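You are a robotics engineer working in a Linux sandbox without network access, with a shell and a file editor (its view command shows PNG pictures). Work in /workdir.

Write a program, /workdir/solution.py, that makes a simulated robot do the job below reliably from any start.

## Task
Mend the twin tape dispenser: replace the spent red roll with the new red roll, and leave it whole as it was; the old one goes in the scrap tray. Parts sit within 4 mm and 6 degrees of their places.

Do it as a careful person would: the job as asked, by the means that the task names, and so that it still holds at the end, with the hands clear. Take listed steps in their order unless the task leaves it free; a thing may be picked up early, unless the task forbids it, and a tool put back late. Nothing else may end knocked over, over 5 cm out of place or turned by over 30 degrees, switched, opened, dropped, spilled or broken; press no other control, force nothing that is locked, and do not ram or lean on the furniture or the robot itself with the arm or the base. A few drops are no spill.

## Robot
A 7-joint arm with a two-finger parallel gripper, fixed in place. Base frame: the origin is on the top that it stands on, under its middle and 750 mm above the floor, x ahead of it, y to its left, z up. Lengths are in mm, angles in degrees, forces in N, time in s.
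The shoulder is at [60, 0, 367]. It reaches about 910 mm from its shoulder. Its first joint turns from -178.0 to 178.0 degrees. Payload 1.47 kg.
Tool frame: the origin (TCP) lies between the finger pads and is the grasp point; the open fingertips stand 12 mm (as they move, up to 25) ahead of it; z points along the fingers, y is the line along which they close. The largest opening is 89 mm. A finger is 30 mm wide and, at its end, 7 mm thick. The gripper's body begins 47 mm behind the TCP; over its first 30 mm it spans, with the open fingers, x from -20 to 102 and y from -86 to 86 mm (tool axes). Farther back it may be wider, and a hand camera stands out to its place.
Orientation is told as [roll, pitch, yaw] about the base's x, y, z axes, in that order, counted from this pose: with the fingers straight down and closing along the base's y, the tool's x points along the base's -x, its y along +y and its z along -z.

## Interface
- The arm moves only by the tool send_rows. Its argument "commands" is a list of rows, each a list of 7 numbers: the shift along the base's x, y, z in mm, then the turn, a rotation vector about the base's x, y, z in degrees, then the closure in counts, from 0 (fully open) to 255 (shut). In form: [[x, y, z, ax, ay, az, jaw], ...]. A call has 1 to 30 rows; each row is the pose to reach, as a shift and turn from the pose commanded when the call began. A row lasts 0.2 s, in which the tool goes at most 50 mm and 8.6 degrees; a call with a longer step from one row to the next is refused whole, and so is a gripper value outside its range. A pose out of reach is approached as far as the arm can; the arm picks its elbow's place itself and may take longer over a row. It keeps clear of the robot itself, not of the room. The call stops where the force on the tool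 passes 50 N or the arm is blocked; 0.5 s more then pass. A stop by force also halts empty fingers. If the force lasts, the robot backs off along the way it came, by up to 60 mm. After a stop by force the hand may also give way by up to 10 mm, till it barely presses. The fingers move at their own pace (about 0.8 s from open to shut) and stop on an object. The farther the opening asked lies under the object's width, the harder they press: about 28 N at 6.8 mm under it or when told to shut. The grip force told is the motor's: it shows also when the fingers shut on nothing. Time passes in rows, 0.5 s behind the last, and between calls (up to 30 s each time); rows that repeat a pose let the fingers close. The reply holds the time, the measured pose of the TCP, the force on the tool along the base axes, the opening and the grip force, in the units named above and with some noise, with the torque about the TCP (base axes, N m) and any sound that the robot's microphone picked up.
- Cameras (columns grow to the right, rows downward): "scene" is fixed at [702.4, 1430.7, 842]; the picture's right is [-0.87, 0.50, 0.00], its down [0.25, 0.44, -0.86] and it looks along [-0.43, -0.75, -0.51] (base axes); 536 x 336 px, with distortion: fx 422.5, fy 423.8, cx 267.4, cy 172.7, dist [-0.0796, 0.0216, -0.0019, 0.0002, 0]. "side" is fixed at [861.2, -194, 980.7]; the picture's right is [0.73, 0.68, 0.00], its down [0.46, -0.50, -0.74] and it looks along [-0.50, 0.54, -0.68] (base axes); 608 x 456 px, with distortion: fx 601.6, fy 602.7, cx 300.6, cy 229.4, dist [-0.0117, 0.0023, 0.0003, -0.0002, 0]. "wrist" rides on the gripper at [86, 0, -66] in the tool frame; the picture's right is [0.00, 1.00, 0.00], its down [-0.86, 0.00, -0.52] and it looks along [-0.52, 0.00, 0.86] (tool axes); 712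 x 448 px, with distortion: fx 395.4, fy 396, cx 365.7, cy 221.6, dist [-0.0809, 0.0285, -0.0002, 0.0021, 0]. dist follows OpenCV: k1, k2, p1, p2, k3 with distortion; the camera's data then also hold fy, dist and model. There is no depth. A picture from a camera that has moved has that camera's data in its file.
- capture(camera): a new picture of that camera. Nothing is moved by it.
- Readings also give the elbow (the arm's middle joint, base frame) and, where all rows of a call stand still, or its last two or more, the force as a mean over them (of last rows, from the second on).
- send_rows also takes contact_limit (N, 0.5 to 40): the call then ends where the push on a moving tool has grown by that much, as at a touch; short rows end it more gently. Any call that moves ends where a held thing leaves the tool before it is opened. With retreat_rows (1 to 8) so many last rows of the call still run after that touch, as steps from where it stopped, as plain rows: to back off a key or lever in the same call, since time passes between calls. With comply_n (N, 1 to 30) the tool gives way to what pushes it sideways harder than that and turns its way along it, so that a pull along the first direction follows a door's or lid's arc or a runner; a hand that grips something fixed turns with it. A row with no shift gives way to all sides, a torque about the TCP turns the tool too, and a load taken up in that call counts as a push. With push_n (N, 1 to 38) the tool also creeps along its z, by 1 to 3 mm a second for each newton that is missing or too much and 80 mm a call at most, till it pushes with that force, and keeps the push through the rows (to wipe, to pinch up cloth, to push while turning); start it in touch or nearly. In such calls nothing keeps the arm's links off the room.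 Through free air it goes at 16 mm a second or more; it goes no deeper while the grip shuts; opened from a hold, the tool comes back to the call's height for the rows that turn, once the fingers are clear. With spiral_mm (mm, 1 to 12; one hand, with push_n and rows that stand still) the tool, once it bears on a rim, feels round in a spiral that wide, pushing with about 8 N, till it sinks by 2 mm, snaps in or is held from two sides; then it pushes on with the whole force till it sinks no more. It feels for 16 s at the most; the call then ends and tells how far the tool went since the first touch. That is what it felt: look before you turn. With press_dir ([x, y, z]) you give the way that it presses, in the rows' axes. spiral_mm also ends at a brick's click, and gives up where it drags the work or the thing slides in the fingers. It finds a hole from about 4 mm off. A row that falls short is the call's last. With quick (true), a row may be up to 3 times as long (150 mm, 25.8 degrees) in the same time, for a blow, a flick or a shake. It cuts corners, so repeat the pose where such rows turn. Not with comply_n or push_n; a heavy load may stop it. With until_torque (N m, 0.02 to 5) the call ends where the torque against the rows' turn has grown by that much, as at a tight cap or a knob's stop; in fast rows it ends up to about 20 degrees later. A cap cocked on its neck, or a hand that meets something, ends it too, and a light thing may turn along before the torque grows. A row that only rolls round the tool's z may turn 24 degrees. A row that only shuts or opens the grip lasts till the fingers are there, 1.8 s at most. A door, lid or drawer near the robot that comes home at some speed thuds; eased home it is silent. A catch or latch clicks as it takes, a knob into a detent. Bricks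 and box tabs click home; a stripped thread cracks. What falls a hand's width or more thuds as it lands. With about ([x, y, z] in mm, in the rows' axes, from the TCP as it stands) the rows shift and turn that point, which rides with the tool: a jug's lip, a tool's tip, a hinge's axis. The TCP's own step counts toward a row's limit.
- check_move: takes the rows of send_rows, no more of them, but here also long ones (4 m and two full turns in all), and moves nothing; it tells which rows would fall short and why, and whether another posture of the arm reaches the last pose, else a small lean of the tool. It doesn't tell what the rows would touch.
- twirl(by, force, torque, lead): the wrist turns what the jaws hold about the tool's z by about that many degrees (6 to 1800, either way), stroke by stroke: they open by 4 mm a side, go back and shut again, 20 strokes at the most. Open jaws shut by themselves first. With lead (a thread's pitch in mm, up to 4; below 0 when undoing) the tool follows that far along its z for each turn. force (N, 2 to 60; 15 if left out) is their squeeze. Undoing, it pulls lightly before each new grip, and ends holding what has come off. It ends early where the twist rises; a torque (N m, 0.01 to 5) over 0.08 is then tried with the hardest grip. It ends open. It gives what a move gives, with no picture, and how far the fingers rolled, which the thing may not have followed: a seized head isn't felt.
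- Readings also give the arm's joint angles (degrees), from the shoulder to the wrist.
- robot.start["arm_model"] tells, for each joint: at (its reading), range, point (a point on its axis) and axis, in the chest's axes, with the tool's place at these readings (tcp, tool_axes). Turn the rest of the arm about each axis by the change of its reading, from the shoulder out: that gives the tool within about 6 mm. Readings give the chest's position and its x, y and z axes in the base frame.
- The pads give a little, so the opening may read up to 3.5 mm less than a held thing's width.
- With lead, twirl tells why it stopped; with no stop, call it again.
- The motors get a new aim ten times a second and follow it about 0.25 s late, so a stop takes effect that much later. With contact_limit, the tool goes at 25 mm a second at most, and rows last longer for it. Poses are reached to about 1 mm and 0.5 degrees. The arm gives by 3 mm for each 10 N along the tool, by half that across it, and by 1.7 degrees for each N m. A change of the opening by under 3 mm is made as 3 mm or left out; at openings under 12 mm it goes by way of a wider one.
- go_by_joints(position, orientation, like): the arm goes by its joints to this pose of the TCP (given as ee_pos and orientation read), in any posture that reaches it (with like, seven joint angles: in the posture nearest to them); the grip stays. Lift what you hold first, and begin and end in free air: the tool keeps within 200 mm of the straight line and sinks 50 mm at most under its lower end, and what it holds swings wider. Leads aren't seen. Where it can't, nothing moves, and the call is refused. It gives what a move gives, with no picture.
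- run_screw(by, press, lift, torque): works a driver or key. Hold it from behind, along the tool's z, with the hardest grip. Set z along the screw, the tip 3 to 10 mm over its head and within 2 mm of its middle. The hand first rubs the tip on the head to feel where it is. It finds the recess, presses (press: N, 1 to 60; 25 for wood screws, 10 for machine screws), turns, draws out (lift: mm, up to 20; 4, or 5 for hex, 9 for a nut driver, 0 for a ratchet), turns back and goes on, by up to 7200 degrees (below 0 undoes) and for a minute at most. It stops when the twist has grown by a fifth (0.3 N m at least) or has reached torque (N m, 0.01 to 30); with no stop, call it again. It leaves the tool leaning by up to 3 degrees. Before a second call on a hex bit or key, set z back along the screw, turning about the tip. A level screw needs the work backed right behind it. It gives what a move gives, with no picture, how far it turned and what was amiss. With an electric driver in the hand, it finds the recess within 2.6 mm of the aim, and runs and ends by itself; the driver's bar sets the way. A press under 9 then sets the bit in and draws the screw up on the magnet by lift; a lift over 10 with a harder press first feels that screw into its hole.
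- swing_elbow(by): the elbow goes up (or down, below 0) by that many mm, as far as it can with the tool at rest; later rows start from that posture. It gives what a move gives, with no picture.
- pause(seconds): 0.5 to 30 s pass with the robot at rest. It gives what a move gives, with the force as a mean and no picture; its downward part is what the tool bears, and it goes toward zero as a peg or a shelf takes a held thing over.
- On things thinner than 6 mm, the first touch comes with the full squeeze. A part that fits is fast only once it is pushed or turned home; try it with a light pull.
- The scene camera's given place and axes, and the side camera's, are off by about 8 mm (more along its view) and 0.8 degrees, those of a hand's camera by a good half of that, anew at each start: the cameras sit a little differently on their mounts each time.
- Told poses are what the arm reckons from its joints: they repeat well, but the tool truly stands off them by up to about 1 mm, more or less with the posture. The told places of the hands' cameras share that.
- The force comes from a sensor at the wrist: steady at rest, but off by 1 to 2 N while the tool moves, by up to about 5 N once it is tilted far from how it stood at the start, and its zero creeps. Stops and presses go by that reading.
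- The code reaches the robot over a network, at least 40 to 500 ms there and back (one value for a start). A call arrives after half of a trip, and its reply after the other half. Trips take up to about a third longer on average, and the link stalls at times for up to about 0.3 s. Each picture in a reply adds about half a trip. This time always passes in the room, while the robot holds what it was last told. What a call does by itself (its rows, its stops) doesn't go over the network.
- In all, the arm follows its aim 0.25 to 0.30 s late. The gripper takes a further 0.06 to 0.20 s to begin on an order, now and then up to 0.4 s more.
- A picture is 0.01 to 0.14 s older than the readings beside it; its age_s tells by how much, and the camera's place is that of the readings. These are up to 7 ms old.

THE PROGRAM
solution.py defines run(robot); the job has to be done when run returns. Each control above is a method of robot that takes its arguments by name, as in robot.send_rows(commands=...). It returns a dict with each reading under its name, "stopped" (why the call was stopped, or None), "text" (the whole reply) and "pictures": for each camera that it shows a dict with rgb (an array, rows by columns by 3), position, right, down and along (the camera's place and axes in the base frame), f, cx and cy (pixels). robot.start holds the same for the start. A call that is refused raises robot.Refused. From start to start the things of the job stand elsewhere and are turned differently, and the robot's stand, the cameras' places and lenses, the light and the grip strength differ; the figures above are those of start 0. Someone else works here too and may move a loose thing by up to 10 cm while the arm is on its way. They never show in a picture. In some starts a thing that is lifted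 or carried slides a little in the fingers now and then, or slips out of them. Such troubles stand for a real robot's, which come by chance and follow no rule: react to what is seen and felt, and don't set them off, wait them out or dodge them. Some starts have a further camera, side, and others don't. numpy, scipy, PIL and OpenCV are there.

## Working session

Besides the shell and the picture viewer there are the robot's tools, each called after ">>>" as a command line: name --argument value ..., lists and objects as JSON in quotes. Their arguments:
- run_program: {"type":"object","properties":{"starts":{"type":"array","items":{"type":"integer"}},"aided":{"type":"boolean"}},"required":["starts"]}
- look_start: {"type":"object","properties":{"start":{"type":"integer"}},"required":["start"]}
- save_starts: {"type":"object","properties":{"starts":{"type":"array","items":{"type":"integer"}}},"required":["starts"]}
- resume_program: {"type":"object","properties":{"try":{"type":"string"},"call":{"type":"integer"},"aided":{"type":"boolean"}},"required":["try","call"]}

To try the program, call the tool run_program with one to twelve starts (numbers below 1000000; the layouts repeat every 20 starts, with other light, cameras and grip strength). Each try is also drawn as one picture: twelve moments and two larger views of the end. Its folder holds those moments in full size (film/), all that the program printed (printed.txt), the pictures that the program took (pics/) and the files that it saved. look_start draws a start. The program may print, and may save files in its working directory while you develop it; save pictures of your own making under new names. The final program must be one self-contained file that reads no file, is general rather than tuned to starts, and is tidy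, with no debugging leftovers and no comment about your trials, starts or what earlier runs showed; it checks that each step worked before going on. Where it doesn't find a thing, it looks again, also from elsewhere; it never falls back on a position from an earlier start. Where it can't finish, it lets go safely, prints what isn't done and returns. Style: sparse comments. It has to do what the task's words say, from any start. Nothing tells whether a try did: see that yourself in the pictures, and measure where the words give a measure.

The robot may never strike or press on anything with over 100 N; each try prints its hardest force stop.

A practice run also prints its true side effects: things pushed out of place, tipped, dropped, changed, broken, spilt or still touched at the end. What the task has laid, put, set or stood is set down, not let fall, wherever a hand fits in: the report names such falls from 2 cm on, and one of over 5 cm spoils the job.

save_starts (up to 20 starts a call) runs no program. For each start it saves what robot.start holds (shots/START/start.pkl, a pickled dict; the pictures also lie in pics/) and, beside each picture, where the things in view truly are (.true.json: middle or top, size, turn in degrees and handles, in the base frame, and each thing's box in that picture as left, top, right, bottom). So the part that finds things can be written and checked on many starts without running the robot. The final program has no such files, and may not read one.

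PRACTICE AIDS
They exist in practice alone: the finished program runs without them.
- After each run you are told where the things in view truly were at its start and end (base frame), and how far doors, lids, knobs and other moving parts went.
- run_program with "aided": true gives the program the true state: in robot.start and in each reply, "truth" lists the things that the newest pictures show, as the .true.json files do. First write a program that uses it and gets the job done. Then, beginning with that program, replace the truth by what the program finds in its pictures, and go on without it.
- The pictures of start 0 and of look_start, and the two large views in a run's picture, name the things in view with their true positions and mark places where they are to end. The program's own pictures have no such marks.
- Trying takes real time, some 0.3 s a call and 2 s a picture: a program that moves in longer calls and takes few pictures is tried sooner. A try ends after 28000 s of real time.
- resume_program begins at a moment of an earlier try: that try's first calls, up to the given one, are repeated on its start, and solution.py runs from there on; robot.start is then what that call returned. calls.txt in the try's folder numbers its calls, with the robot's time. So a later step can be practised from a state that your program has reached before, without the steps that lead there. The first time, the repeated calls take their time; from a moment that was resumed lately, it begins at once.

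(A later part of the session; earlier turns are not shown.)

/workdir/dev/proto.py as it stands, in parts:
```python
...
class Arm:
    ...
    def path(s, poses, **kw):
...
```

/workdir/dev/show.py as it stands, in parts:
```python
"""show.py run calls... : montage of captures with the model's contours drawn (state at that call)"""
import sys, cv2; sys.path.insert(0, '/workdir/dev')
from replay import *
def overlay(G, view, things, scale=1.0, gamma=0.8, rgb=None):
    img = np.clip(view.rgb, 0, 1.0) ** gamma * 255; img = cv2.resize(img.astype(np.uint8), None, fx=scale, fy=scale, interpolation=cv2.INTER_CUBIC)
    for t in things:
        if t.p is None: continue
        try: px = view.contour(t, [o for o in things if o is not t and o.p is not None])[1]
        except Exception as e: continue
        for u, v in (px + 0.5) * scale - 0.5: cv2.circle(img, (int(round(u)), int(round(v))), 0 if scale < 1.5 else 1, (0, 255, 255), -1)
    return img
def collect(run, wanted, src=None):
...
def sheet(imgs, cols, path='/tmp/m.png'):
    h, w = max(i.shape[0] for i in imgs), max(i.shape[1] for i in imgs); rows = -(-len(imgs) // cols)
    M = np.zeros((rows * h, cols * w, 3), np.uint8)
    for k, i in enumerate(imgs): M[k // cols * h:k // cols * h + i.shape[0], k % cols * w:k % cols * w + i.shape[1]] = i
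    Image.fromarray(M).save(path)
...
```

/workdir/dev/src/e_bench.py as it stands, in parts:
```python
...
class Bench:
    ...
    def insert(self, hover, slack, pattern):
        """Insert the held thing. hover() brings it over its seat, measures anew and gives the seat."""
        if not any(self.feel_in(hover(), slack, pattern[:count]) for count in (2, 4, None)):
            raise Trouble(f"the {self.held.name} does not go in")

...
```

>>> run_program --starts '[156,158,159,160,161,162,163]' --aided true

```text
start 156: the program ran to its end; ended at 969 s after 517 calls; force stops 0; side effects: none; picture: runs/039_start156/film.png
truly, at the start (base frame, mm): ribbed spool middle [130.0, 441.0, 54.0], turned 61.0 degrees; ribbed spool middle [130.0, 379.0, 54.0], turned 64.0 degrees; green roll middle [130.0, 441.0, 54.0], turned 61.0 degrees; spool clip middle [130.0, 441.0, 74.0], turned 90.0 degrees; red roll middle [100.0, 286.0, 20.0], turned -3.0 degrees; spool clip middle [130.0, 379.0, 74.0], turned 90.0 degrees; dust hood middle [129.0, 410.0, 77.0], turned 90.0 degrees; spent red roll middle [130.0, 379.0, 54.0], turned 64.0 degrees; scrap tray top [140.0, 572.0, 14.0], turned 90.0 degrees; twin tape dispenser middle [150.0, 410.0, 37.0], turned 90.0 degrees; tape work board middle [130.0, 430.0, 5.0], turned 90.0 degrees; scrap tray middle [140.0, 572.0, 24.0], turned 90.0 degrees; nearly used-up tape roll middle [-49.0, 221.0, 33.0], turned 106.0 degrees; tape dispenser middle [-34.0, 224.0, 22.0], turned 91.0 degrees
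truly, at the end (base frame, mm): ribbed spool middle [129.0, 441.0, 54.0], turned -180.0 degrees; ribbed spool middle [130.0, 380.0, 54.0], turned 0.0 degrees; green roll middle [129.0, 441.0, 54.0], turned -180.0 degrees; spool clip middle [130.0, 441.0, 74.0], turned 90.0 degrees; red roll middle [130.0, 380.0, 54.0], turned -180.0 degrees; spool clip middle [130.0, 379.0, 74.0], turned 90.0 degrees; dust hood middle [129.0, 410.0, 77.0], turned 91.0 degrees; spent red roll middle [103.0, 573.0, 24.0], turned 161.0 degrees; scrap tray top [140.0, 573.0, 14.0], turned 90.0 degrees; twin tape dispenser middle [150.0, 410.0, 37.0], turned 90.0 degrees; tape work board middle [130.0, 431.0, 5.0], turned 90.0 degrees; scrap tray middle [140.0, 573.0, 24.0], turned 90.0 degrees; tape spool middle [-49.0, 224.0, 33.0], turned 118.0 degrees; nearly used-up tape roll middle [-49.0, 221.0, 33.0], turned 106.0 degrees; tape dispenser middle [-34.0, 224.0, 22.0], turned 91.0 degrees; full tape roll middle [-117.0, 393.0, 6.0], turned 90.0 degrees
truly, parts that move: top pedestal drawer slides from 0 (shut) to 405 (open) mm: 0 at the start, 0 to 0 on the way, 0 at the end
park_hood: the part slipped out of the fingers
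refit_hood: the hood does not go in
refit_hood: the hood does not go in
The new red roll is in, clip and hood are back on, and the spent roll is in the tray.

start 158: the program ran to its end; ended at 576 s after 337 calls; force stops 0; side effects: none; picture: runs/039_start158/film.png
truly, at the start (base frame, mm): ribbed spool middle [230.0, 391.0, 54.0], turned 64.0 degrees; ribbed spool middle [230.0, 329.0, 54.0], turned 67.0 degrees; green roll middle [230.0, 391.0, 54.0], turned 64.0 degrees; spool clip middle [230.0, 391.0, 74.0], turned 90.0 degrees; red roll middle [314.0, 212.0, 20.0], turned 84.0 degrees; spool clip middle [230.0, 329.0, 74.0], turned 90.0 degrees; dust hood middle [229.0, 360.0, 77.0], turned 90.0 degrees; spent red roll middle [230.0, 329.0, 54.0], turned 67.0 degrees; scrap tray top [240.0, 522.0, 14.0], turned 90.0 degrees; full tape roll middle [-17.0, 343.0, 6.0], turned 90.0 degrees; tape dispenser leaflet middle [-41.0, 637.0, 133.0], turned 90.0 degrees; tape dispenser middle [66.0, 174.0, 22.0], turned 91.0 degrees; cable hatch flap middle [-247.0, 550.0, 27.0], turned to 37.0 degrees (shut 0.0, open 100.0); adapter lead middle [-223.0, 438.0, -36.0]; twin tape dispenser middle [250.0, 360.0, 37.0], turned 90.0 degrees; tape work board middle [230.0, 380.0, 5.0], turned 90.0 degrees
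truly, at the end (base frame, mm): ribbed spool middle [229.0, 390.0, 54.0], turned 180.0 degrees; ribbed spool middle [229.0, 328.0, 54.0], turned 1.0 degrees; green roll middle [229.0, 390.0, 54.0], turned 180.0 degrees; spool clip middle [228.0, 390.0, 74.0], turned 91.0 degrees; red roll middle [229.0, 328.0, 54.0], turned -179.0 degrees; spool clip middle [229.0, 328.0, 74.0], turned 91.0 degrees; dust hood middle [228.0, 359.0, 77.0], turned 91.0 degrees; spent red roll middle [201.0, 524.0, 24.0], turned -177.0 degrees; scrap tray top [240.0, 523.0, 14.0], turned 90.0 degrees; twin tape dispenser middle [249.0, 359.0, 37.0], turned 91.0 degrees; tape work board middle [230.0, 380.0, 5.0], turned 90.0 degrees; scrap tray middle [240.0, 523.0, 24.0], turned 90.0 degrees; tape dispenser middle [66.0, 174.0, 22.0], turned 91.0 degrees; full tape roll middle [-17.0, 343.0, 6.0], turned 90.0 degrees; tape dispenser leaflet middle [-41.0, 637.0, 133.0], turned 90.0 degrees
truly, parts that move: cable hatch flap turns from 0 (shut) to 100 (open) degrees: 37 at the start, 37 to 37 on the way, 37 at the end; top pedestal drawer slides from 0 (shut) to 405 (open) mm: 0 at the start, 0 to 0 on the way, 0 at the end
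free_spool: the part slipped out of the fingers
The new red roll is in, clip and hood are back on, and the spent roll is in the tray.

start 159: the program ran to its end; ended at 285 s after 187 calls; force stops 0; side effects: none; picture: runs/039_start159/film.png
truly, at the start (base frame, mm): ribbed spool middle [180.0, 391.0, 54.0], turned 65.0 degrees; ribbed spool middle [180.0, 329.0, 54.0], turned 66.0 degrees; green roll middle [180.0, 391.0, 54.0], turned 65.0 degrees; spool clip middle [180.0, 391.0, 74.0], turned 90.0 degrees; red roll middle [85.0, 253.0, 19.0], turned -102.0 degrees; spool clip middle [180.0, 329.0, 74.0], turned 90.0 degrees; dust hood middle [179.0, 360.0, 77.0], turned 90.0 degrees; spent red roll middle [180.0, 329.0, 54.0], turned 66.0 degrees; scrap tray top [190.0, 522.0, 14.0], turned 90.0 degrees; tape dispenser leaflet middle [-54.0, 630.0, 133.0], turned 91.0 degrees; scrap tray middle [190.0, 522.0, 24.0], turned 90.0 degrees; twin tape dispenser middle [200.0, 360.0, 37.0], turned 90.0 degrees; tape work board middle [180.0, 380.0, 5.0], turned 90.0 degrees; full tape roll middle [-67.0, 343.0, 6.0], turned 90.0 degrees; tape dispenser middle [16.0, 174.0, 22.0], turned 91.0 degrees
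truly, at the end (base frame, mm): ribbed spool middle [178.0, 389.0, 54.0], turned 180.0 degrees; ribbed spool middle [151.0, 522.0, 38.0], turned 161.0 degrees; green roll middle [178.0, 389.0, 54.0], turned 180.0 degrees; spool clip middle [178.0, 389.0, 74.0], turned 91.0 degrees; red roll middle [85.0, 253.0, 19.0], turned -102.0 degrees; spool clip middle [259.0, 659.0, 25.0], turned -64.0 degrees; dust hood middle [137.0, 636.0, 35.0], turned 180.0 degrees; spent red roll middle [151.0, 523.0, 24.0], turned 160.0 degrees; scrap tray top [190.0, 522.0, 14.0], turned 90.0 degrees; tape dispenser middle [16.0, 174.0, 22.0], turned 91.0 degrees; twin tape dispenser middle [199.0, 358.0, 37.0], turned 91.0 degrees; tape work board middle [180.0, 380.0, 5.0], turned 90.0 degrees; full tape roll middle [-67.0, 343.0, 6.0], turned 90.0 degrees; scrap tray middle [190.0, 522.0, 24.0], turned 90.0 degrees; tape dispenser leaflet middle [-54.0, 630.0, 133.0], turned 91.0 degrees
truly, parts that move: top pedestal drawer slides from 0 (shut) to 405 (open) mm: 0 at the start, 0 to 0 on the way, 0 at the end; cable hatch flap turns from 0 (shut) to 100 (open) degrees: 37 at the start, 37 to 37 on the way, 37 at the end
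fit_spool: the fingers missed the new roll
fit_spool: the fingers missed the new roll
fit_spool: the new roll has moved
fit_spool: the new roll has moved
fit_spool: the new roll has moved
fit_spool: the new roll has moved
Stopped, since the new roll has moved. Not done: click the new roll onto the spool; seat the new roll; put the clip back; leave the spent roll in the tray; put the hood back; bring the hand clear.

start 160: the program ran to its end; ended at 503 s after 297 calls; force stops 0; side effects: none; picture: runs/039_start160/film.png
truly, at the start (base frame, mm): ribbed spool middle [180.0, 391.0, 54.0], turned 64.0 degrees; ribbed spool middle [180.0, 329.0, 54.0], turned 67.0 degrees; green roll middle [180.0, 391.0, 54.0], turned 64.0 degrees; spool clip middle [180.0, 391.0, 74.0], turned 90.0 degrees; red roll middle [240.0, 200.0, 20.0], turned 159.0 degrees; spool clip middle [180.0, 329.0, 74.0], turned 90.0 degrees; dust hood middle [179.0, 360.0, 77.0], turned 90.0 degrees; spent red roll middle [180.0, 329.0, 54.0], turned 67.0 degrees; scrap tray top [190.0, 522.0, 14.0], turned 90.0 degrees; tape dispenser leaflet middle [-56.0, 699.0, 133.0], turned 89.0 degrees; full tape roll middle [-67.0, 343.0, 6.0], turned 90.0 degrees; cable hatch flap middle [-297.0, 550.0, 27.0], turned to 37.0 degrees (shut 0.0, open 100.0); scrap tray middle [190.0, 522.0, 24.0], turned 90.0 degrees; tape work board middle [180.0, 380.0, 5.0], turned 90.0 degrees; twin tape dispenser middle [200.0, 360.0, 37.0], turned 90.0 degrees; tape dispenser middle [16.0, 174.0, 22.0], turned 91.0 degrees
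truly, at the end (base frame, mm): ribbed spool middle [179.0, 391.0, 54.0], turned 155.0 degrees; ribbed spool middle [179.0, 328.0, 54.0], turned 1.0 degrees; green roll middle [179.0, 391.0, 54.0], turned 155.0 degrees; spool clip middle [179.0, 391.0, 74.0], turned 91.0 degrees; red roll middle [179.0, 328.0, 54.0], turned 1.0 degrees; spool clip middle [180.0, 329.0, 74.0], turned 90.0 degrees; dust hood middle [179.0, 360.0, 77.0], turned 91.0 degrees; spent red roll middle [154.0, 521.0, 24.0], turned 160.0 degrees; scrap tray top [190.0, 522.0, 14.0], turned 90.0 degrees; twin tape dispenser middle [200.0, 360.0, 37.0], turned 91.0 degrees; tape work board middle [180.0, 380.0, 5.0], turned 90.0 degrees; scrap tray middle [190.0, 522.0, 24.0], turned 90.0 degrees; tape dispenser middle [16.0, 174.0, 22.0], turned 91.0 degrees; full tape roll middle [-67.0, 343.0, 6.0], turned 90.0 degrees
truly, parts that move: cable hatch flap turns from 0 (shut) to 100 (open) degrees: 37 at the start, 37 to 37 on the way, 37 at the end; top pedestal drawer slides from 0 (shut) to 405 (open) mm: 0 at the start, 0 to 0 on the way, 0 at the end
fit_spool: the part slipped out of the fingers
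The new red roll is in, clip and hood are back on, and the spent roll is in the tray.

start 161: the program ran to its end; ended at 448 s after 299 calls; force stops 0; side effects: none; picture: runs/039_start161/film.png
truly, at the start (base frame, mm): ribbed spool middle [130.0, 391.0, 54.0], turned 63.0 degrees; ribbed spool middle [130.0, 329.0, 54.0], turned 66.0 degrees; green roll middle [130.0, 391.0, 54.0], turned 63.0 degrees; spool clip middle [130.0, 391.0, 74.0], turned 90.0 degrees; red roll middle [168.0, 230.0, 20.0], turned 78.0 degrees; spool clip middle [130.0, 329.0, 74.0], turned 90.0 degrees; dust hood middle [129.0, 360.0, 77.0], turned 90.0 degrees; spent red roll middle [130.0, 329.0, 54.0], turned 66.0 degrees; scrap tray top [140.0, 522.0, 14.0], turned 90.0 degrees; full tape roll middle [-117.0, 343.0, 6.0], turned 90.0 degrees; tape dispenser middle [-34.0, 174.0, 22.0], turned 91.0 degrees; twin tape dispenser middle [150.0, 360.0, 37.0], turned 90.0 degrees; tape dispenser leaflet middle [-146.0, 672.0, 133.0], turned 95.0 degrees; adapter lead middle [-323.0, 438.0, -36.0]; tape work board middle [130.0, 380.0, 5.0], turned 90.0 degrees; cable hatch flap middle [-347.0, 550.0, 27.0], turned to 37.0 degrees (shut 0.0, open 100.0)
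truly, at the end (base frame, mm): ribbed spool middle [130.0, 392.0, 54.0], turned 7.0 degrees; ribbed spool middle [129.0, 330.0, 54.0], turned -180.0 degrees; green roll middle [130.0, 392.0, 54.0], turned 7.0 degrees; spool clip middle [130.0, 392.0, 74.0], turned 90.0 degrees; red roll middle [129.0, 330.0, 54.0], turned -180.0 degrees; spool clip middle [130.0, 330.0, 74.0], turned 90.0 degrees; dust hood middle [129.0, 361.0, 77.0], turned 90.0 degrees; spent red roll middle [103.0, 523.0, 24.0], turned 161.0 degrees; scrap tray top [140.0, 522.0, 14.0], turned 90.0 degrees; twin tape dispenser middle [150.0, 361.0, 37.0], turned 90.0 degrees; tape work board middle [130.0, 380.0, 5.0], turned 90.0 degrees; scrap tray middle [140.0, 522.0, 24.0], turned 90.0 degrees; tape dispenser middle [-34.0, 174.0, 22.0], turned 91.0 degrees; full tape roll middle [-117.0, 343.0, 6.0], turned 90.0 degrees
truly, parts that move: cable hatch flap turns from 0 (shut) to 100 (open) degrees: 37 at the start, 37 to 37 on the way, 37 at the end; top pedestal drawer slides from 0 (shut) to 405 (open) mm: 0 at the start, 0 to 0 on the way, 0 at the end
seat_roll: the part slipped out of the fingers
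The new red roll is in, clip and hood are back on, and the spent roll is in the tray.

start 162: the program ran to its end; ended at 423 s after 300 calls; force stops 0; side effects: none; picture: runs/039_start162/film.png
truly, at the start (base frame, mm): ribbed spool middle [230.0, 391.0, 54.0], turned 67.0 degrees; ribbed spool middle [230.0, 329.0, 54.0], turned 67.0 degrees; green roll middle [230.0, 391.0, 54.0], turned 67.0 degrees; spool clip middle [230.0, 391.0, 74.0], turned 90.0 degrees; red roll middle [231.0, 171.0, 16.0], turned 74.0 degrees; spool clip middle [230.0, 329.0, 74.0], turned 90.0 degrees; dust hood middle [229.0, 360.0, 77.0], turned 90.0 degrees; spent red roll middle [230.0, 329.0, 54.0], turned 67.0 degrees; scrap tray top [240.0, 522.0, 14.0], turned 90.0 degrees; twin tape dispenser middle [250.0, 360.0, 37.0], turned 90.0 degrees; tape work board middle [230.0, 380.0, 5.0], turned 90.0 degrees; scrap tray middle [240.0, 522.0, 24.0], turned 90.0 degrees; full tape roll middle [-17.0, 343.0, 6.0], turned 90.0 degrees; tape dispenser middle [66.0, 174.0, 22.0], turned 91.0 degrees
truly, at the end (base frame, mm): ribbed spool middle [230.0, 391.0, 54.0], turned 175.0 degrees; ribbed spool middle [230.0, 329.0, 54.0], turned 1.0 degrees; green roll middle [230.0, 391.0, 54.0], turned 175.0 degrees; spool clip middle [230.0, 391.0, 74.0], turned 90.0 degrees; red roll middle [230.0, 329.0, 54.0], turned -179.0 degrees; spool clip middle [230.0, 329.0, 74.0], turned 91.0 degrees; dust hood middle [229.0, 360.0, 77.0], turned 90.0 degrees; spent red roll middle [203.0, 522.0, 24.0], turned 161.0 degrees; scrap tray top [240.0, 522.0, 14.0], turned 90.0 degrees; twin tape dispenser middle [250.0, 360.0, 37.0], turned 90.0 degrees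; tape work board middle [230.0, 380.0, 5.0], turned 90.0 degrees; scrap tray middle [240.0, 522.0, 24.0], turned 90.0 degrees; tape dispenser middle [66.0, 174.0, 22.0], turned 91.0 degrees; full tape roll middle [-17.0, 343.0, 6.0], turned 90.0 degrees
truly, parts that move: top pedestal drawer slides from 0 (shut) to 405 (open) mm: 0 at the start, 0 to 0 on the way, 0 at the end; cable hatch flap turns from 0 (shut) to 100 (open) degrees: 37 at the start, 37 to 37 on the way, 37 at the end
seat_roll: the part slipped out of the fingers
The new red roll is in, clip and hood are back on, and the spent roll is in the tray.

start 163: the program ran to its end; ended at 494 s after 297 calls; force stops 0; side effects: none; picture: runs/039_start163/film.png
truly, at the start (base frame, mm): ribbed spool middle [441.0, -230.0, 54.0], turned -30.0 degrees; ribbed spool middle [379.0, -230.0, 54.0], turned -27.0 degrees; green roll middle [441.0, -230.0, 54.0], turned -30.0 degrees; spool clip middle [441.0, -230.0, 74.0], turned 0.0 degrees; red roll middle [296.0, -156.0, 20.0], turned 178.0 degrees; spool clip middle [379.0, -230.0, 74.0], turned 0.0 degrees; dust hood middle [410.0, -229.0, 77.0], turned 0.0 degrees; spent red roll middle [379.0, -230.0, 54.0], turned -27.0 degrees; scrap tray top [572.0, -240.0, 14.0], turned 0.0 degrees; twin tape dispenser middle [410.0, -250.0, 37.0], turned 0.0 degrees; tape work board middle [430.0, -230.0, 5.0], turned 0.0 degrees; tape dispenser middle [224.0, -66.0, 22.0], turned 1.0 degrees; nearly used-up tape end middle [221.0, -63.0, 18.0], turned -179.0 degrees; nearly used-up tape roll middle [221.0, -52.0, 33.0], turned 16.0 degrees; tape spool middle [224.0, -52.0, 33.0], turned 28.0 degrees
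truly, at the end (base frame, mm): ribbed spool middle [379.0, -229.0, 54.0], turned -89.0 degrees; green roll middle [440.0, -229.0, 54.0], turned 80.0 degrees; spool clip middle [440.0, -229.0, 74.0], turned 0.0 degrees; red roll middle [379.0, -229.0, 54.0], turned -89.0 degrees; spool clip middle [653.0, -292.0, 25.0], turned -134.0 degrees; dust hood middle [685.0, -187.0, 35.0], turned 90.0 degrees; spent red roll middle [572.0, -202.0, 24.0], turned 70.0 degrees; scrap tray top [571.0, -240.0, 14.0], turned -1.0 degrees; scrap tray middle [571.0, -240.0, 24.0], turned -1.0 degrees; twin tape dispenser middle [409.0, -249.0, 37.0], turned 0.0 degrees; tape work board middle [430.0, -230.0, 5.0], turned 0.0 degrees; tape dispenser leaflet middle [692.0, -9.0, 133.0], turned 2.0 degrees; top pedestal drawer middle [695.0, -185.0, -246.0], slid to 0.0 (shut 0.0, open 405.0); full tape roll middle [393.0, 17.0, 6.0], turned 0.0 degrees
truly, parts that move: top pedestal drawer slides from 0 (shut) to 405 (open) mm: 0 at the start, 0 to 0 on the way, 0 at the end; cable hatch flap turns from 0 (shut) to 100 (open) degrees: 37 at the start, 37 to 37 on the way, 37 at the end
refit_clip: the part slipped out of the fingers
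refit_clip: there is no room to take the clip
refit_clip: there is no room to take the clip
refit_clip: there is no room to take the clip
refit_clip: there is no room to take the clip
refit_clip: there is no room to take the clip
Stopped, since there is no room to take the clip. Not done: put the clip back; leave the spent roll in the tray; put the hood back; bring the hand clear.
```

```bash
cd /workdir; for s in 156 159 163; do cp -r runs/039_start$s dev/data/; done; ls runs/039_start159/pics | wc -l; python3 dev/sum.py 039 | cut -c1-200 | awk '!/ feel /||n++%4==0' | head -90
```

```text
94
== 039_start156
  park_hood !! INJECTED DROP 39 hood 65.3
  park_hood !! TROUBLE 41 67.0 the part slipped out of the fingers ['park_hood', 'shift', 'move', 'read', 'halt']
  park_hood  47 76.4 spot True hood at [-47.5 101.5 106.3] rise 73 err [-45.7 99.1 -20.8] tilt 41 [0.56, 0.85, 0.54, 0.76]
  park_hood  51 83.7 spot False hood at [-47.5 101.5 106.3] rise 73 err [-45.7 95.1 -20.8] tilt 36 [0.0, 0.31, 0.56, 0.88]
  park_hood  53 88.2 spot True hood at [ 15.3 -3.9 107.1] rise 59 err [ 4. 2.8 -17.2] tilt 36 [0.9, 0.84, 0.08, 0.88]
  park_hood  57 95.0 spot False hood at [ 15.3 -3.9 107.1] rise 59 err [ 4. 2.8 -17.2] tilt 36 [0.0, 0.97, 0.53, 0.53]
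  park_hood  59 100.4 spot False hood at [ 15.3 -3.9 107.1] rise 59 err [ 4. 2.8 -17.2] tilt 36 [0.76, 0.97, 0.98, 0.24]
  park_hood  61 104.9 spot True hood at [ -2.4 -2.8 103.3] rise 52 err [-10.4 7.4 -19.2] tilt 36 [0.84, 0.64, 0.59, 0.92]
  seat_roll  248 467.9 check_hold [-0.1 -0. 46.8] new roll at [-30.9 19.5 98.5] rise 0 err [-0.6 -0.2 -0.5] tilt 90 [0.83, 0.98, 0.99] SLID [ 0.2 -0. 4.8]
  refit_cli  278 532.7 feel True short [0.1 0.8 4.4] f [0.6 0.7 2.2]
  refit_hoo  295 560.4 spot True hood at [277.5 61.3 66.5] rise 82 err [ 5.6 -1.1 4.5] tilt 0 [1.0, 0.83, 0.86, 0.58]
  refit_hoo  302 572.8 take [-0.1 0. 18.3] hood at [277.4 61.4 66.5] rise 82 err [ 5.5 -1. 4.5] tilt 0 w 10.1 [0.92]
  refit_hoo  305 579.4 check_hold [-0.1 0. 19.2] hood at [ -0.2 20.7 169.1] rise 90 err [-0.6 -6.9 2.8] tilt 8 [0.32, 0.32, 0.32]
  refit_hoo  318 604.8 check_hold [-0.1 0. 20. ] hood at [ -0.4 20.7 169.6] rise 90 err [-0.9 -6.9 2.3] tilt 8 [0.32, 0.32, 0.32]
  refit_hoo  326 624.1 feel True short [0.3 0.5 9.5] f [0.5 0. 0.5]
  refit_hoo  337 638.9 check_hold [-0.1 0. 19.5] hood at [ 0. 20.5 170.8] rise 90 err [-0.6 -6.3 2.5] tilt 8 [0.32, 0.32, 0.32]
  refit_hoo  346 658.9 feel True short [ 0.2 1. 10.2] f [ 0.4 -0.2 0.5]
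  refit_hoo  358 677.1 feel True short [-0.3 0.6 10. ] f [ 0.2 -0.2 0.4]
  refit_hoo  370 695.6 feel True short [ 0.5 0.6 11.3] f [0. 2.5 0.1]
  refit_hoo !! TROUBLE 377 706.6 the hood does not go in ['refit_hood', 'insert']
  refit_hoo  390 735.7 spot True hood at [277. 59.8 62.7] rise 83 err [-3. -2.1 0.6] tilt 0 [1.0, 0.99, 0.71, 0.8]
  refit_hoo  397 749.0 take [-0.7 0. 18.9] hood at [276.8 60. 62.7] rise 83 err [-3.2 -1.9 0.6] tilt 0 w 10.4 [0.91]
  refit_hoo  401 756.4 check_hold [-0.7 0. 18.5] hood at [ -0.4 20.5 170.9] rise 90 err [-1.9 3. 0.6] tilt 7 [0.2, 0.2, 0.12]
  refit_hoo  409 775.6 feel True short [-0.8 0.7 7.1] f [ 0.3 1.2 -0.5]
  refit_hoo  414 781.4 check_hold [-0.7 0. 18. ] hood at [ 0.3 20.5 170.5] rise 90 err [-1.4 2.9 1.2] tilt 6 [0.2, 0.2, 0.2]
  refit_hoo  429 811.0 feel True short [0.4 0.5 7.5] f [0.4 0.9 0. ]
  refit_hoo  434 816.8 check_hold [-0.7 0. 17.6] hood at [ 0. 20.4 170.6] rise 90 err [-0.4 2.9 1.3] tilt 6 [0.2, 0.2, 0.2]
  refit_hoo  449 846.1 feel True short [0.1 0.4 8.1] f [0. 0.1 0.6]
  refit_hoo  461 864.1 feel True short [0.1 0.3 7.9] f [0.5 0.5 0.1]
  refit_hoo  473 881.9 feel True short [0. 0.3 8. ] f [0.2 0.1 0.8]
  refit_hoo !! TROUBLE 474 883.1 the hood does not go in ['refit_hood', 'insert']
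== 039_start158
  survey_be  22 30.5 spot True new roll at [-32.7 16.6 84.4] rise 9 err [115.2 81.3 64.4] tilt 0 [1.0, 0.89, 0.62, 0.18]
  free_spoo !! INJECTED DROP 104 spent roll 29.9
  free_spoo !! TROUBLE 106 179.4 the part slipped out of the fingers ['free_spool', 'shift', 'move', 'read', 'halt']
  fit_spool  180 301.7 find_spool spot True spool at [165. 45.5 37.4] rise 80 err [-0.3 1.3 -0.6] tilt 171 [0.91, 0.99]
  refit_hoo  318 542.6 feel True short [-0.6 0.2 8.4] f [-0.6 -0.2 0.5]
== 039_start159
  survey_be  23 28.6 spot True new roll at [-106.6 114.9 18.3] rise -69 err [ 0.5 0.7 -0.7] tilt 21 [0.95, 0.64, 0.99, 0.99]
  survey_be  27 32.8 spot True new roll at [-106.9 114.8 18.5] rise -69 err [ 0.2 0.6 -0.5] tilt 21 [0.99, 0.99, 0.99, 0.99]
  park_clip  64 88.7 check_hold [-4.7 -0. 41.5] clip at [303.2 -63.4 54.1] rise -0 err [ 1.2 0.2 -1.9] tilt 92 [0.36, 0.46, 0.48] SLID [-3.6 0. 5. ]
  fit_spool  118 178.6 spot True new roll at [-104.5 115. 18.5] rise -69 err [-0.5 0.7 -0.5] tilt 21 [0.79, 0.76, 0.94, 0.94]
  fit_spool !! TROUBLE 126 191.3 the fingers missed the new roll ['fit_spool', 'lay_new_roll', 'take']
  fit_spool  131 196.4 spot True new roll at [-104.6 114.7 18.6] rise -69 err [-0.6 0.3 -0.4] tilt 21 [0.94, 0.94, 0.94, 0.94]
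  fit_spool !! TROUBLE 139 208.3 the fingers missed the new roll ['fit_spool', 'lay_new_roll', 'take']
  fit_spool  144 213.1 spot True new roll at [-104.6 114.4 18.7] rise -69 err [-0.6 0.1 -0.3] tilt 21 [0.94, 0.94, 0.94, 0.94]
  fit_spool !! TROUBLE 150 224.0 the new roll has moved ['fit_spool', 'lay_new_roll', 'take']
  fit_spool  156 232.9 spot True new roll at [-104.5 114.5 18.7] rise -69 err [-0.5 0.1 -0.3] tilt 21 [0.94, 0.59, 0.95, 0.94]
  fit_spool !! TROUBLE 162 243.9 the new roll has moved ['fit_spool', 'lay_new_roll', 'take']
  fit_spool  168 252.6 spot True new roll at [-104.6 114.5 18.6] rise -69 err [-0.6 0.2 -0.4] tilt 21 [0.94, 0.58, 0.94, 0.94]
  fit_spool !! TROUBLE 174 263.4 the new roll has moved ['fit_spool', 'lay_new_roll', 'take']
  fit_spool  180 272.1 spot True new roll at [-104.5 114.6 18.7] rise -69 err [-0.5 0.2 -0.3] tilt 21 [0.94, 0.57, 0.95, 0.94]
  fit_spool !! TROUBLE 186 282.8 the new roll has moved ['fit_spool', 'lay_new_roll', 'take']
== 039_start160
  fit_spool !! INJECTED DROP 146 spool 24.5
  fit_spool !! TROUBLE 148 247.6 the part slipped out of the fingers ['fit_spool', 'shift', 'move', 'read', 'halt']
  seat_roll  229 380.9 check_hold [ 0.7 0. 49. ] new roll at [-31. 19.5 97.2] rise -0 err [ 0.4 -0.1 0.2] tilt 90 [0.86, 0.96, 0.94] SLID [0.2 0. 6.9]
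== 039_start161
  seat_roll !! INJECTED DROP 183 new roll 24.700000000000003
  seat_roll !! TROUBLE 185 269.3 the part slipped out of the fingers ['seat_roll', 'bring_to_stand', 'stand_in_tray', 'shift', 'move', 'read', 'halt']
== 039_start162
  survey_be  22 25.3 spot True new roll at [-189.3 18.2 16.1] rise -75 err [-0.2 -0.7 0.1] tilt 15 [0.91, 1.0, 0.96, 0.95]
  survey_be  26 28.6 spot True new roll at [-189.5 18.5 16.2] rise -75 err [-0.4 -0.4 0.2] tilt 15 [0.96, 0.95, 0.98, 0.99]
  fit_spool  115 161.5 spot True new roll at [-187.8 18.7 16.2] rise -75 err [ 0.8 -0.9 0.2] tilt 15 [0.76, 0.73, 0.95, 0.9]
  seat_roll !! INJECTED DROP 204 new roll 29.799999999999997
  seat_roll !! TROUBLE 206 287.9 the part slipped out of the fingers ['seat_roll', 'shift', 'move', 'read', 'halt']
  seat_roll  213 294.9 spot True new roll at [161.6 -15.6 36.2] rise -0 err [-2.4 0.3 -4.8] tilt 90 [0.71, 0.95, 0.76, 0.79]
  seat_roll  220 303.5 take [-0.1 -0. 42.1] new roll at [161.6 -16.1 36.2] rise -0 err [-2.5 -0.3 -4.8] tilt 90 w 19.5 [0.81]
  seat_roll  225 311.2 check_hold [-0.1 -0. 42.6] new roll at [-31. 20. 103.2] rise -0 err [-1.4 2. -3.8] tilt 95 [0.27, 0.33, 0.34]
  refit_cli  239 332.2 spot True clip at [303.3 -60.7 24.5] rise 0 err [ 2.8 2. -0.5] tilt 90 [0.99, 0.85, 0.91, 0.8]
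== 039_start163
  refit_cli !! INJECTED DROP 231 clip 30.300000000000004
  refit_cli !! TROUBLE 233 370.9 the part slipped out of the fingers ['refit_clip', 'shift', 'move', 'read', 'halt']
  refit_cli  243 388.5 choose False
  refit_cli  250 406.4 drag_clear False
  refit_cli !! TROUBLE 250 406.4 there is no room to take the clip ['refit_clip', 'take']
  refit_cli  256 416.4 choose False
  refit_cli  263 434.1 drag_clear False
  refit_cli !! TROUBLE 263 434.1 there is no room to take the clip ['refit_clip', 'take']
  refit_cli  268 439.1 choose False
  refit_cli  274 453.1 drag_clear False
  refit_cli !! TROUBLE 274 453.1 there is no room to take the clip ['refit_clip', 'take']
  refit_cli  279 458.6 choose False
  refit_cli  285 472.6 drag_clear False
  refit_cli !! TROUBLE 285 472.6 there is no room to take the clip ['refit_clip', 'take']
  refit_cli  290 478.4 choose False
  refit_cli  296 492.2 drag_clear False
  refit_cli !! TROUBLE 296 492.2 there is no room to take the clip ['refit_clip', 'take']
```

```bash
cd /workdir && grep -A22 "^FIT_SPOOL" runs/039_start159/out.txt | cut -c1-170; python3 dev/replay.py 039_start159 119 127 | cut -c1-200;  python3 dev/replay.py 039_start159 136 139 | cut -c1-200; python3 dev/show.py 039_start159 2 1.0 118 122 135 150 149 148 2>&1 | tail -5
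```

```text
FIT_SPOOL 112 171.1
   118 178.6 spot True new roll at [-104.5  115.    18.5] rise -69 err [-0.5  0.7 -0.5] tilt 21 [0.79, 0.76, 0.94, 0.94]
   119 178.6 choose az -2 lean 0 then [-90.   0.]
!! TROUBLE 126 191.3 the fingers missed the new roll ['fit_spool', 'lay_new_roll', 'take']
   131 196.4 spot True new roll at [-104.6  114.7   18.6] rise -69 err [-0.6  0.3 -0.4] tilt 21 [0.94, 0.94, 0.94, 0.94]
   132 196.4 choose az -2 lean 0 then [-90.   0.]
!! TROUBLE 139 208.3 the fingers missed the new roll ['fit_spool', 'lay_new_roll', 'take']
   144 213.1 spot True new roll at [-104.6  114.4   18.7] rise -69 err [-0.6  0.1 -0.3] tilt 21 [0.94, 0.94, 0.94, 0.94]
   145 213.1 choose az -167 lean 15 then [-90.    9.2]
!! TROUBLE 150 224.0 the new roll has moved ['fit_spool', 'lay_new_roll', 'take']
   156 232.9 spot True new roll at [-104.5  114.5   18.7] rise -69 err [-0.5  0.1 -0.3] tilt 21 [0.94, 0.59, 0.95, 0.94]
   157 232.9 choose az -167 lean 15 then [-90.    9.2]
!! TROUBLE 162 243.9 the new roll has moved ['fit_spool', 'lay_new_roll', 'take']
   168 252.6 spot True new roll at [-104.6  114.5   18.6] rise -69 err [-0.6  0.2 -0.4] tilt 21 [0.94, 0.58, 0.94, 0.94]
   169 252.6 choose az -167 lean 15 then [-90.    9.2]
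!! TROUBLE 174 263.4 the new roll has moved ['fit_spool', 'lay_new_roll', 'take']
   180 272.1 spot True new roll at [-104.5  114.6   18.7] rise -69 err [-0.5  0.2 -0.3] tilt 21 [0.94, 0.57, 0.95, 0.94]
   181 272.1 choose az -167 lean 15 then [-90.    9.2]
!! TROUBLE 186 282.8 the new roll has moved ['fit_spool', 'lay_new_roll', 'take']
RECOVER 186 282.8
cpu 18.565986071
119 check_move 2 rows -> [ -34.9  -16.1 -119.8    0.     0.    -1.9  127. ] {} | None None None None  
120 send_rows 1 rows -> [ 0.  0.  0.  0.  0.  0. 49.] {} | 181.8 [119.4, 268.7, 150.3] [0.2, 0.2, -0.5] 72.1  
121 go_by_joints {'position': [84.0, 252.0, 73.0], 'orientation': [0.0, 0.0, -91.0], 'like': [46.0, 6.0, 30.0, 170.0, -29.0, 6.0, 16.0]} | 183.5 [83.9, 252.7, 73.9] [0.0, 0.2, -0.5] 72.1  
122 capture {'camera': 'wrist'} | None None None None  
123 send_rows 1 rows -> [ 0.2  0.2  0.   0.   0.   0.  49. ] {} | 184.8 [84.3, 252.6, 73.7] [0.1, 0.2, -0.4] 72.1  
124 send_rows 13 rows -> [  0.3   0.  -38.5   0.    0.    0.   49. ] {'contact_limit': 3.5} | 188.1 [85.2, 252.8, 34.6] [0.0, 0.4, -0.1] 72.1  
125 send_rows 1 rows -> [  0.   0.   0.   0.   0.   0. 255.] {} | 190.0 [85.1, 252.9, 35.1] [0.1, 0.1, 0.4] 56.4  
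126 send_rows 1 rows -> [ 0.  0.  0.  0.  0.  0. 49.] {} | 191.3 [85.2, 252.9, 35.1] [0.1, 0.4, -0.4] 72.1  
127 send_rows 4 rows -> [ 0.  0. 40.  0.  0.  0. 49.] {} | 192.9 [85.0, 252.3, 75.1] [-0.3, 0.7, 0.1] 72.1  
136 send_rows 1 rows -> [ 0.4  0.1  0.   0.   0.   0.  49. ] {} | 201.8 [85.1, 252.8, 73.3] [-0.2, 0.4, -0.1] 72.1  
137 send_rows 13 rows -> [ -0.1  -0.3 -37.9   0.    0.    0.   49. ] {'contact_limit': 3.5} | 205.2 [84.9, 252.1, 35.7] [-0.3, -0.1, -0.1] 72.1  
138 send_rows 1 rows -> [  0.   0.   0.   0.   0.   0. 255.] {} | 207.0 [84.9, 252.2, 36.1] [-0.4, 0.2, 0.2] 56.7  
139 send_rows 1 rows -> [ 0.  0.  0.  0.  0.  0. 49.] {} | 208.3 [85.1, 252.1, 34.9] [-0.6, -0.3, -0.6] 71.3  
stop: end 151
no capture at 149
no capture at 148
```

View /tmp/m.png

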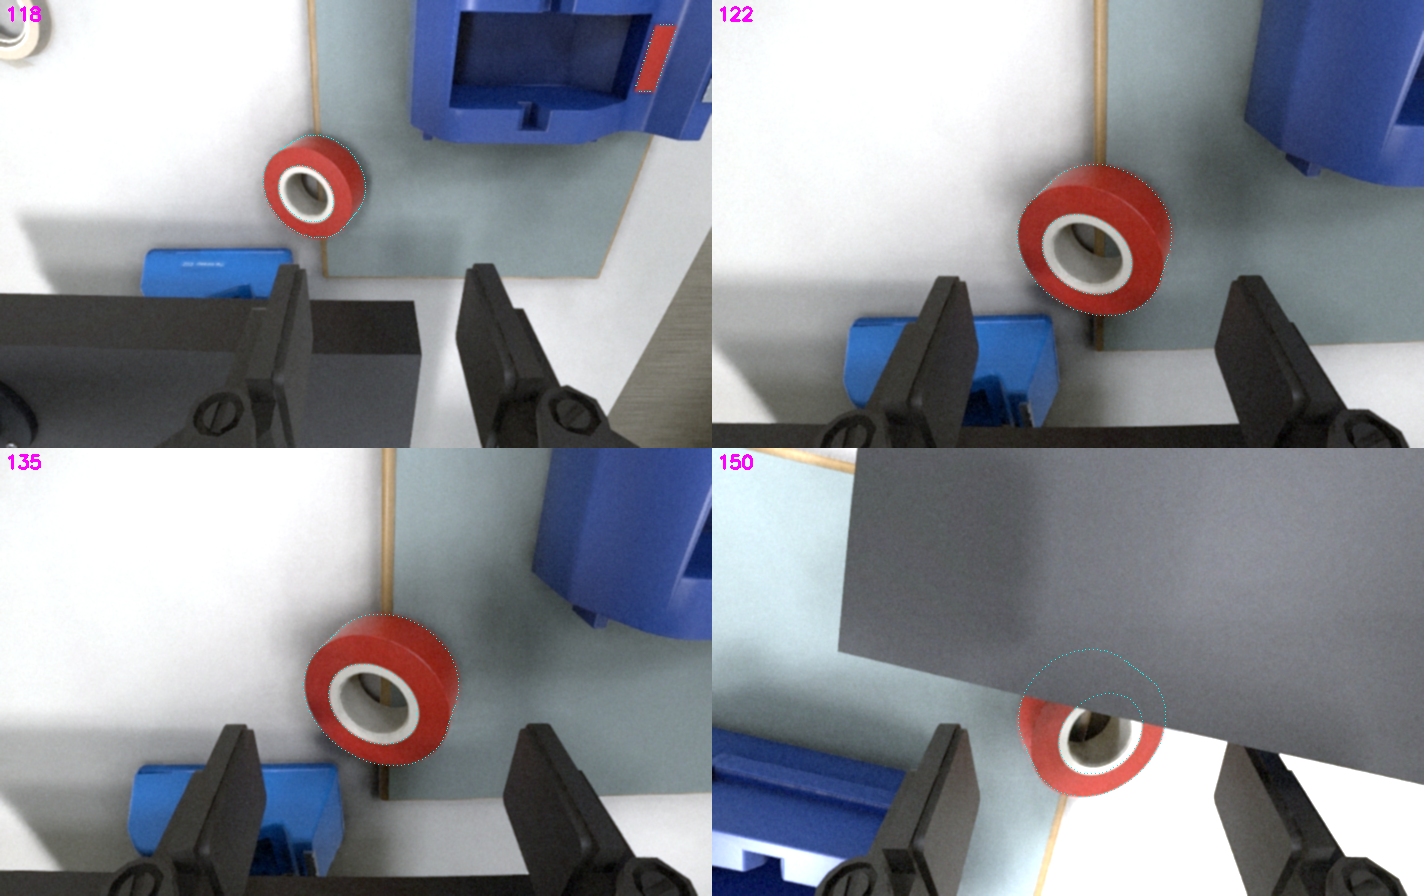

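```bash
cd /workdir && sed -n '/^PARK_HOOD/,/^PARK_CLIP/p' runs/039_start156/out.txt | cut -c1-150 | tail -9; sed -n '/^REFIT_CLIP/,$p' runs/039_start163/out.txt | cut -c1-150 | head -12; cat > /tmp/v.py <<'EOF'
import sys; sys.path.insert(0,'/workdir/dev')
from show import *
imgs=[]
for run,ns in (('039_start156',[47,57,295]),('039_start163',[243]),('039_start162',[213,225])):
    G,out=collect(run,ns)
    for n in ns:
        if n in out:
            i=overlay(G,*out[n],0.8); cv2.putText(i,'%s %d'%(run[-3:],n),(5,20),0,0.6,(255,0,255),2); imgs.append(i)
sheet(imgs,3)
EOF
python3 /tmp/v.py
```

```text
   57 95.0 spot False hood at [ 15.3  -3.9 107.1] rise 59 err [  4.    2.8 -17.2] tilt 36 [0.0, 0.97, 0.53, 0.53]
   59 100.4 spot False hood at [ 15.3  -3.9 107.1] rise 59 err [  4.    2.8 -17.2] tilt 36 [0.76, 0.97, 0.98, 0.24]
   61 104.9 spot True hood at [ -2.4  -2.8 103.3] rise 52 err [-10.4   7.4 -19.2] tilt 36 [0.84, 0.64, 0.59, 0.92]
   65 112.5 spot True hood at [  7.2  -8.6 121.4] rise 55 err [-2.6  0.2 -1.9] tilt 36 [0.69, 0.76, 0.43, 0.68]
   66 112.5 choose az -91 lean -34 then None
   72 127.1 take [ 0.1  0.  18.4] hood at [  7.7  -8.3 121.4] rise 55 err [-2.1  0.6 -1.9] tilt 36 w 10.4 [0.93]
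   82 141.5 check_hold [ 0.1 -0.  18.6] hood at [275.   61.8  96.9] rise 90 err [-0.7 -0.5  1.6] tilt 4 [0.16, 0.2, 0.16]
   84 148.7 feel True short [ 0.3  0.2 15.7] f [ 0.  -0.5  0.6]
PARK_CLIP 86 152.2
REFIT_CLIP 214 339.3
   219 347.0 spot True clip at [300.6 -63.1  24.5] rise 0 err [ 0.6  0.2 -0.5] tilt 90 [0.99, 0.65, 0.99, 0.99]
   220 347.0 choose az 24 lean 60 then None
   230 366.7 take [-1.   0.  36.2] clip at [300.9 -63.   24.5] rise 0 err [ 0.9  0.3 -0.5] tilt 90 w 18.0 [1.0]
!! INJECTED DROP 231 clip 30.300000000000004
!! TROUBLE 233 370.9 the part slipped out of the fingers ['refit_clip', 'shift', 'move', 'read', 'halt']
   243 388.5 spot True clip at [303.9 -62.2  24.5] rise 0 err [ 0.9  0.1 -0.5] tilt 90 [0.99, 1.0, 0.96, 0.97]
   243 388.5 choose False
   247 400.4 feel True short [-0.2 -0.5  4.4] f [0.3 0.2 0.3]
   250 406.4 drag_clear False
!! TROUBLE 250 406.4 there is no room to take the clip ['refit_clip', 'take']
   256 416.4 spot True clip at [281.1 -59.4  24.5] rise 0 err [ 0.1 -0.3 -0.5] tilt 90 [0.97, 0.03, 0.99, 0.99]
stop: end 296
stop: end 244
stop: end 226
```

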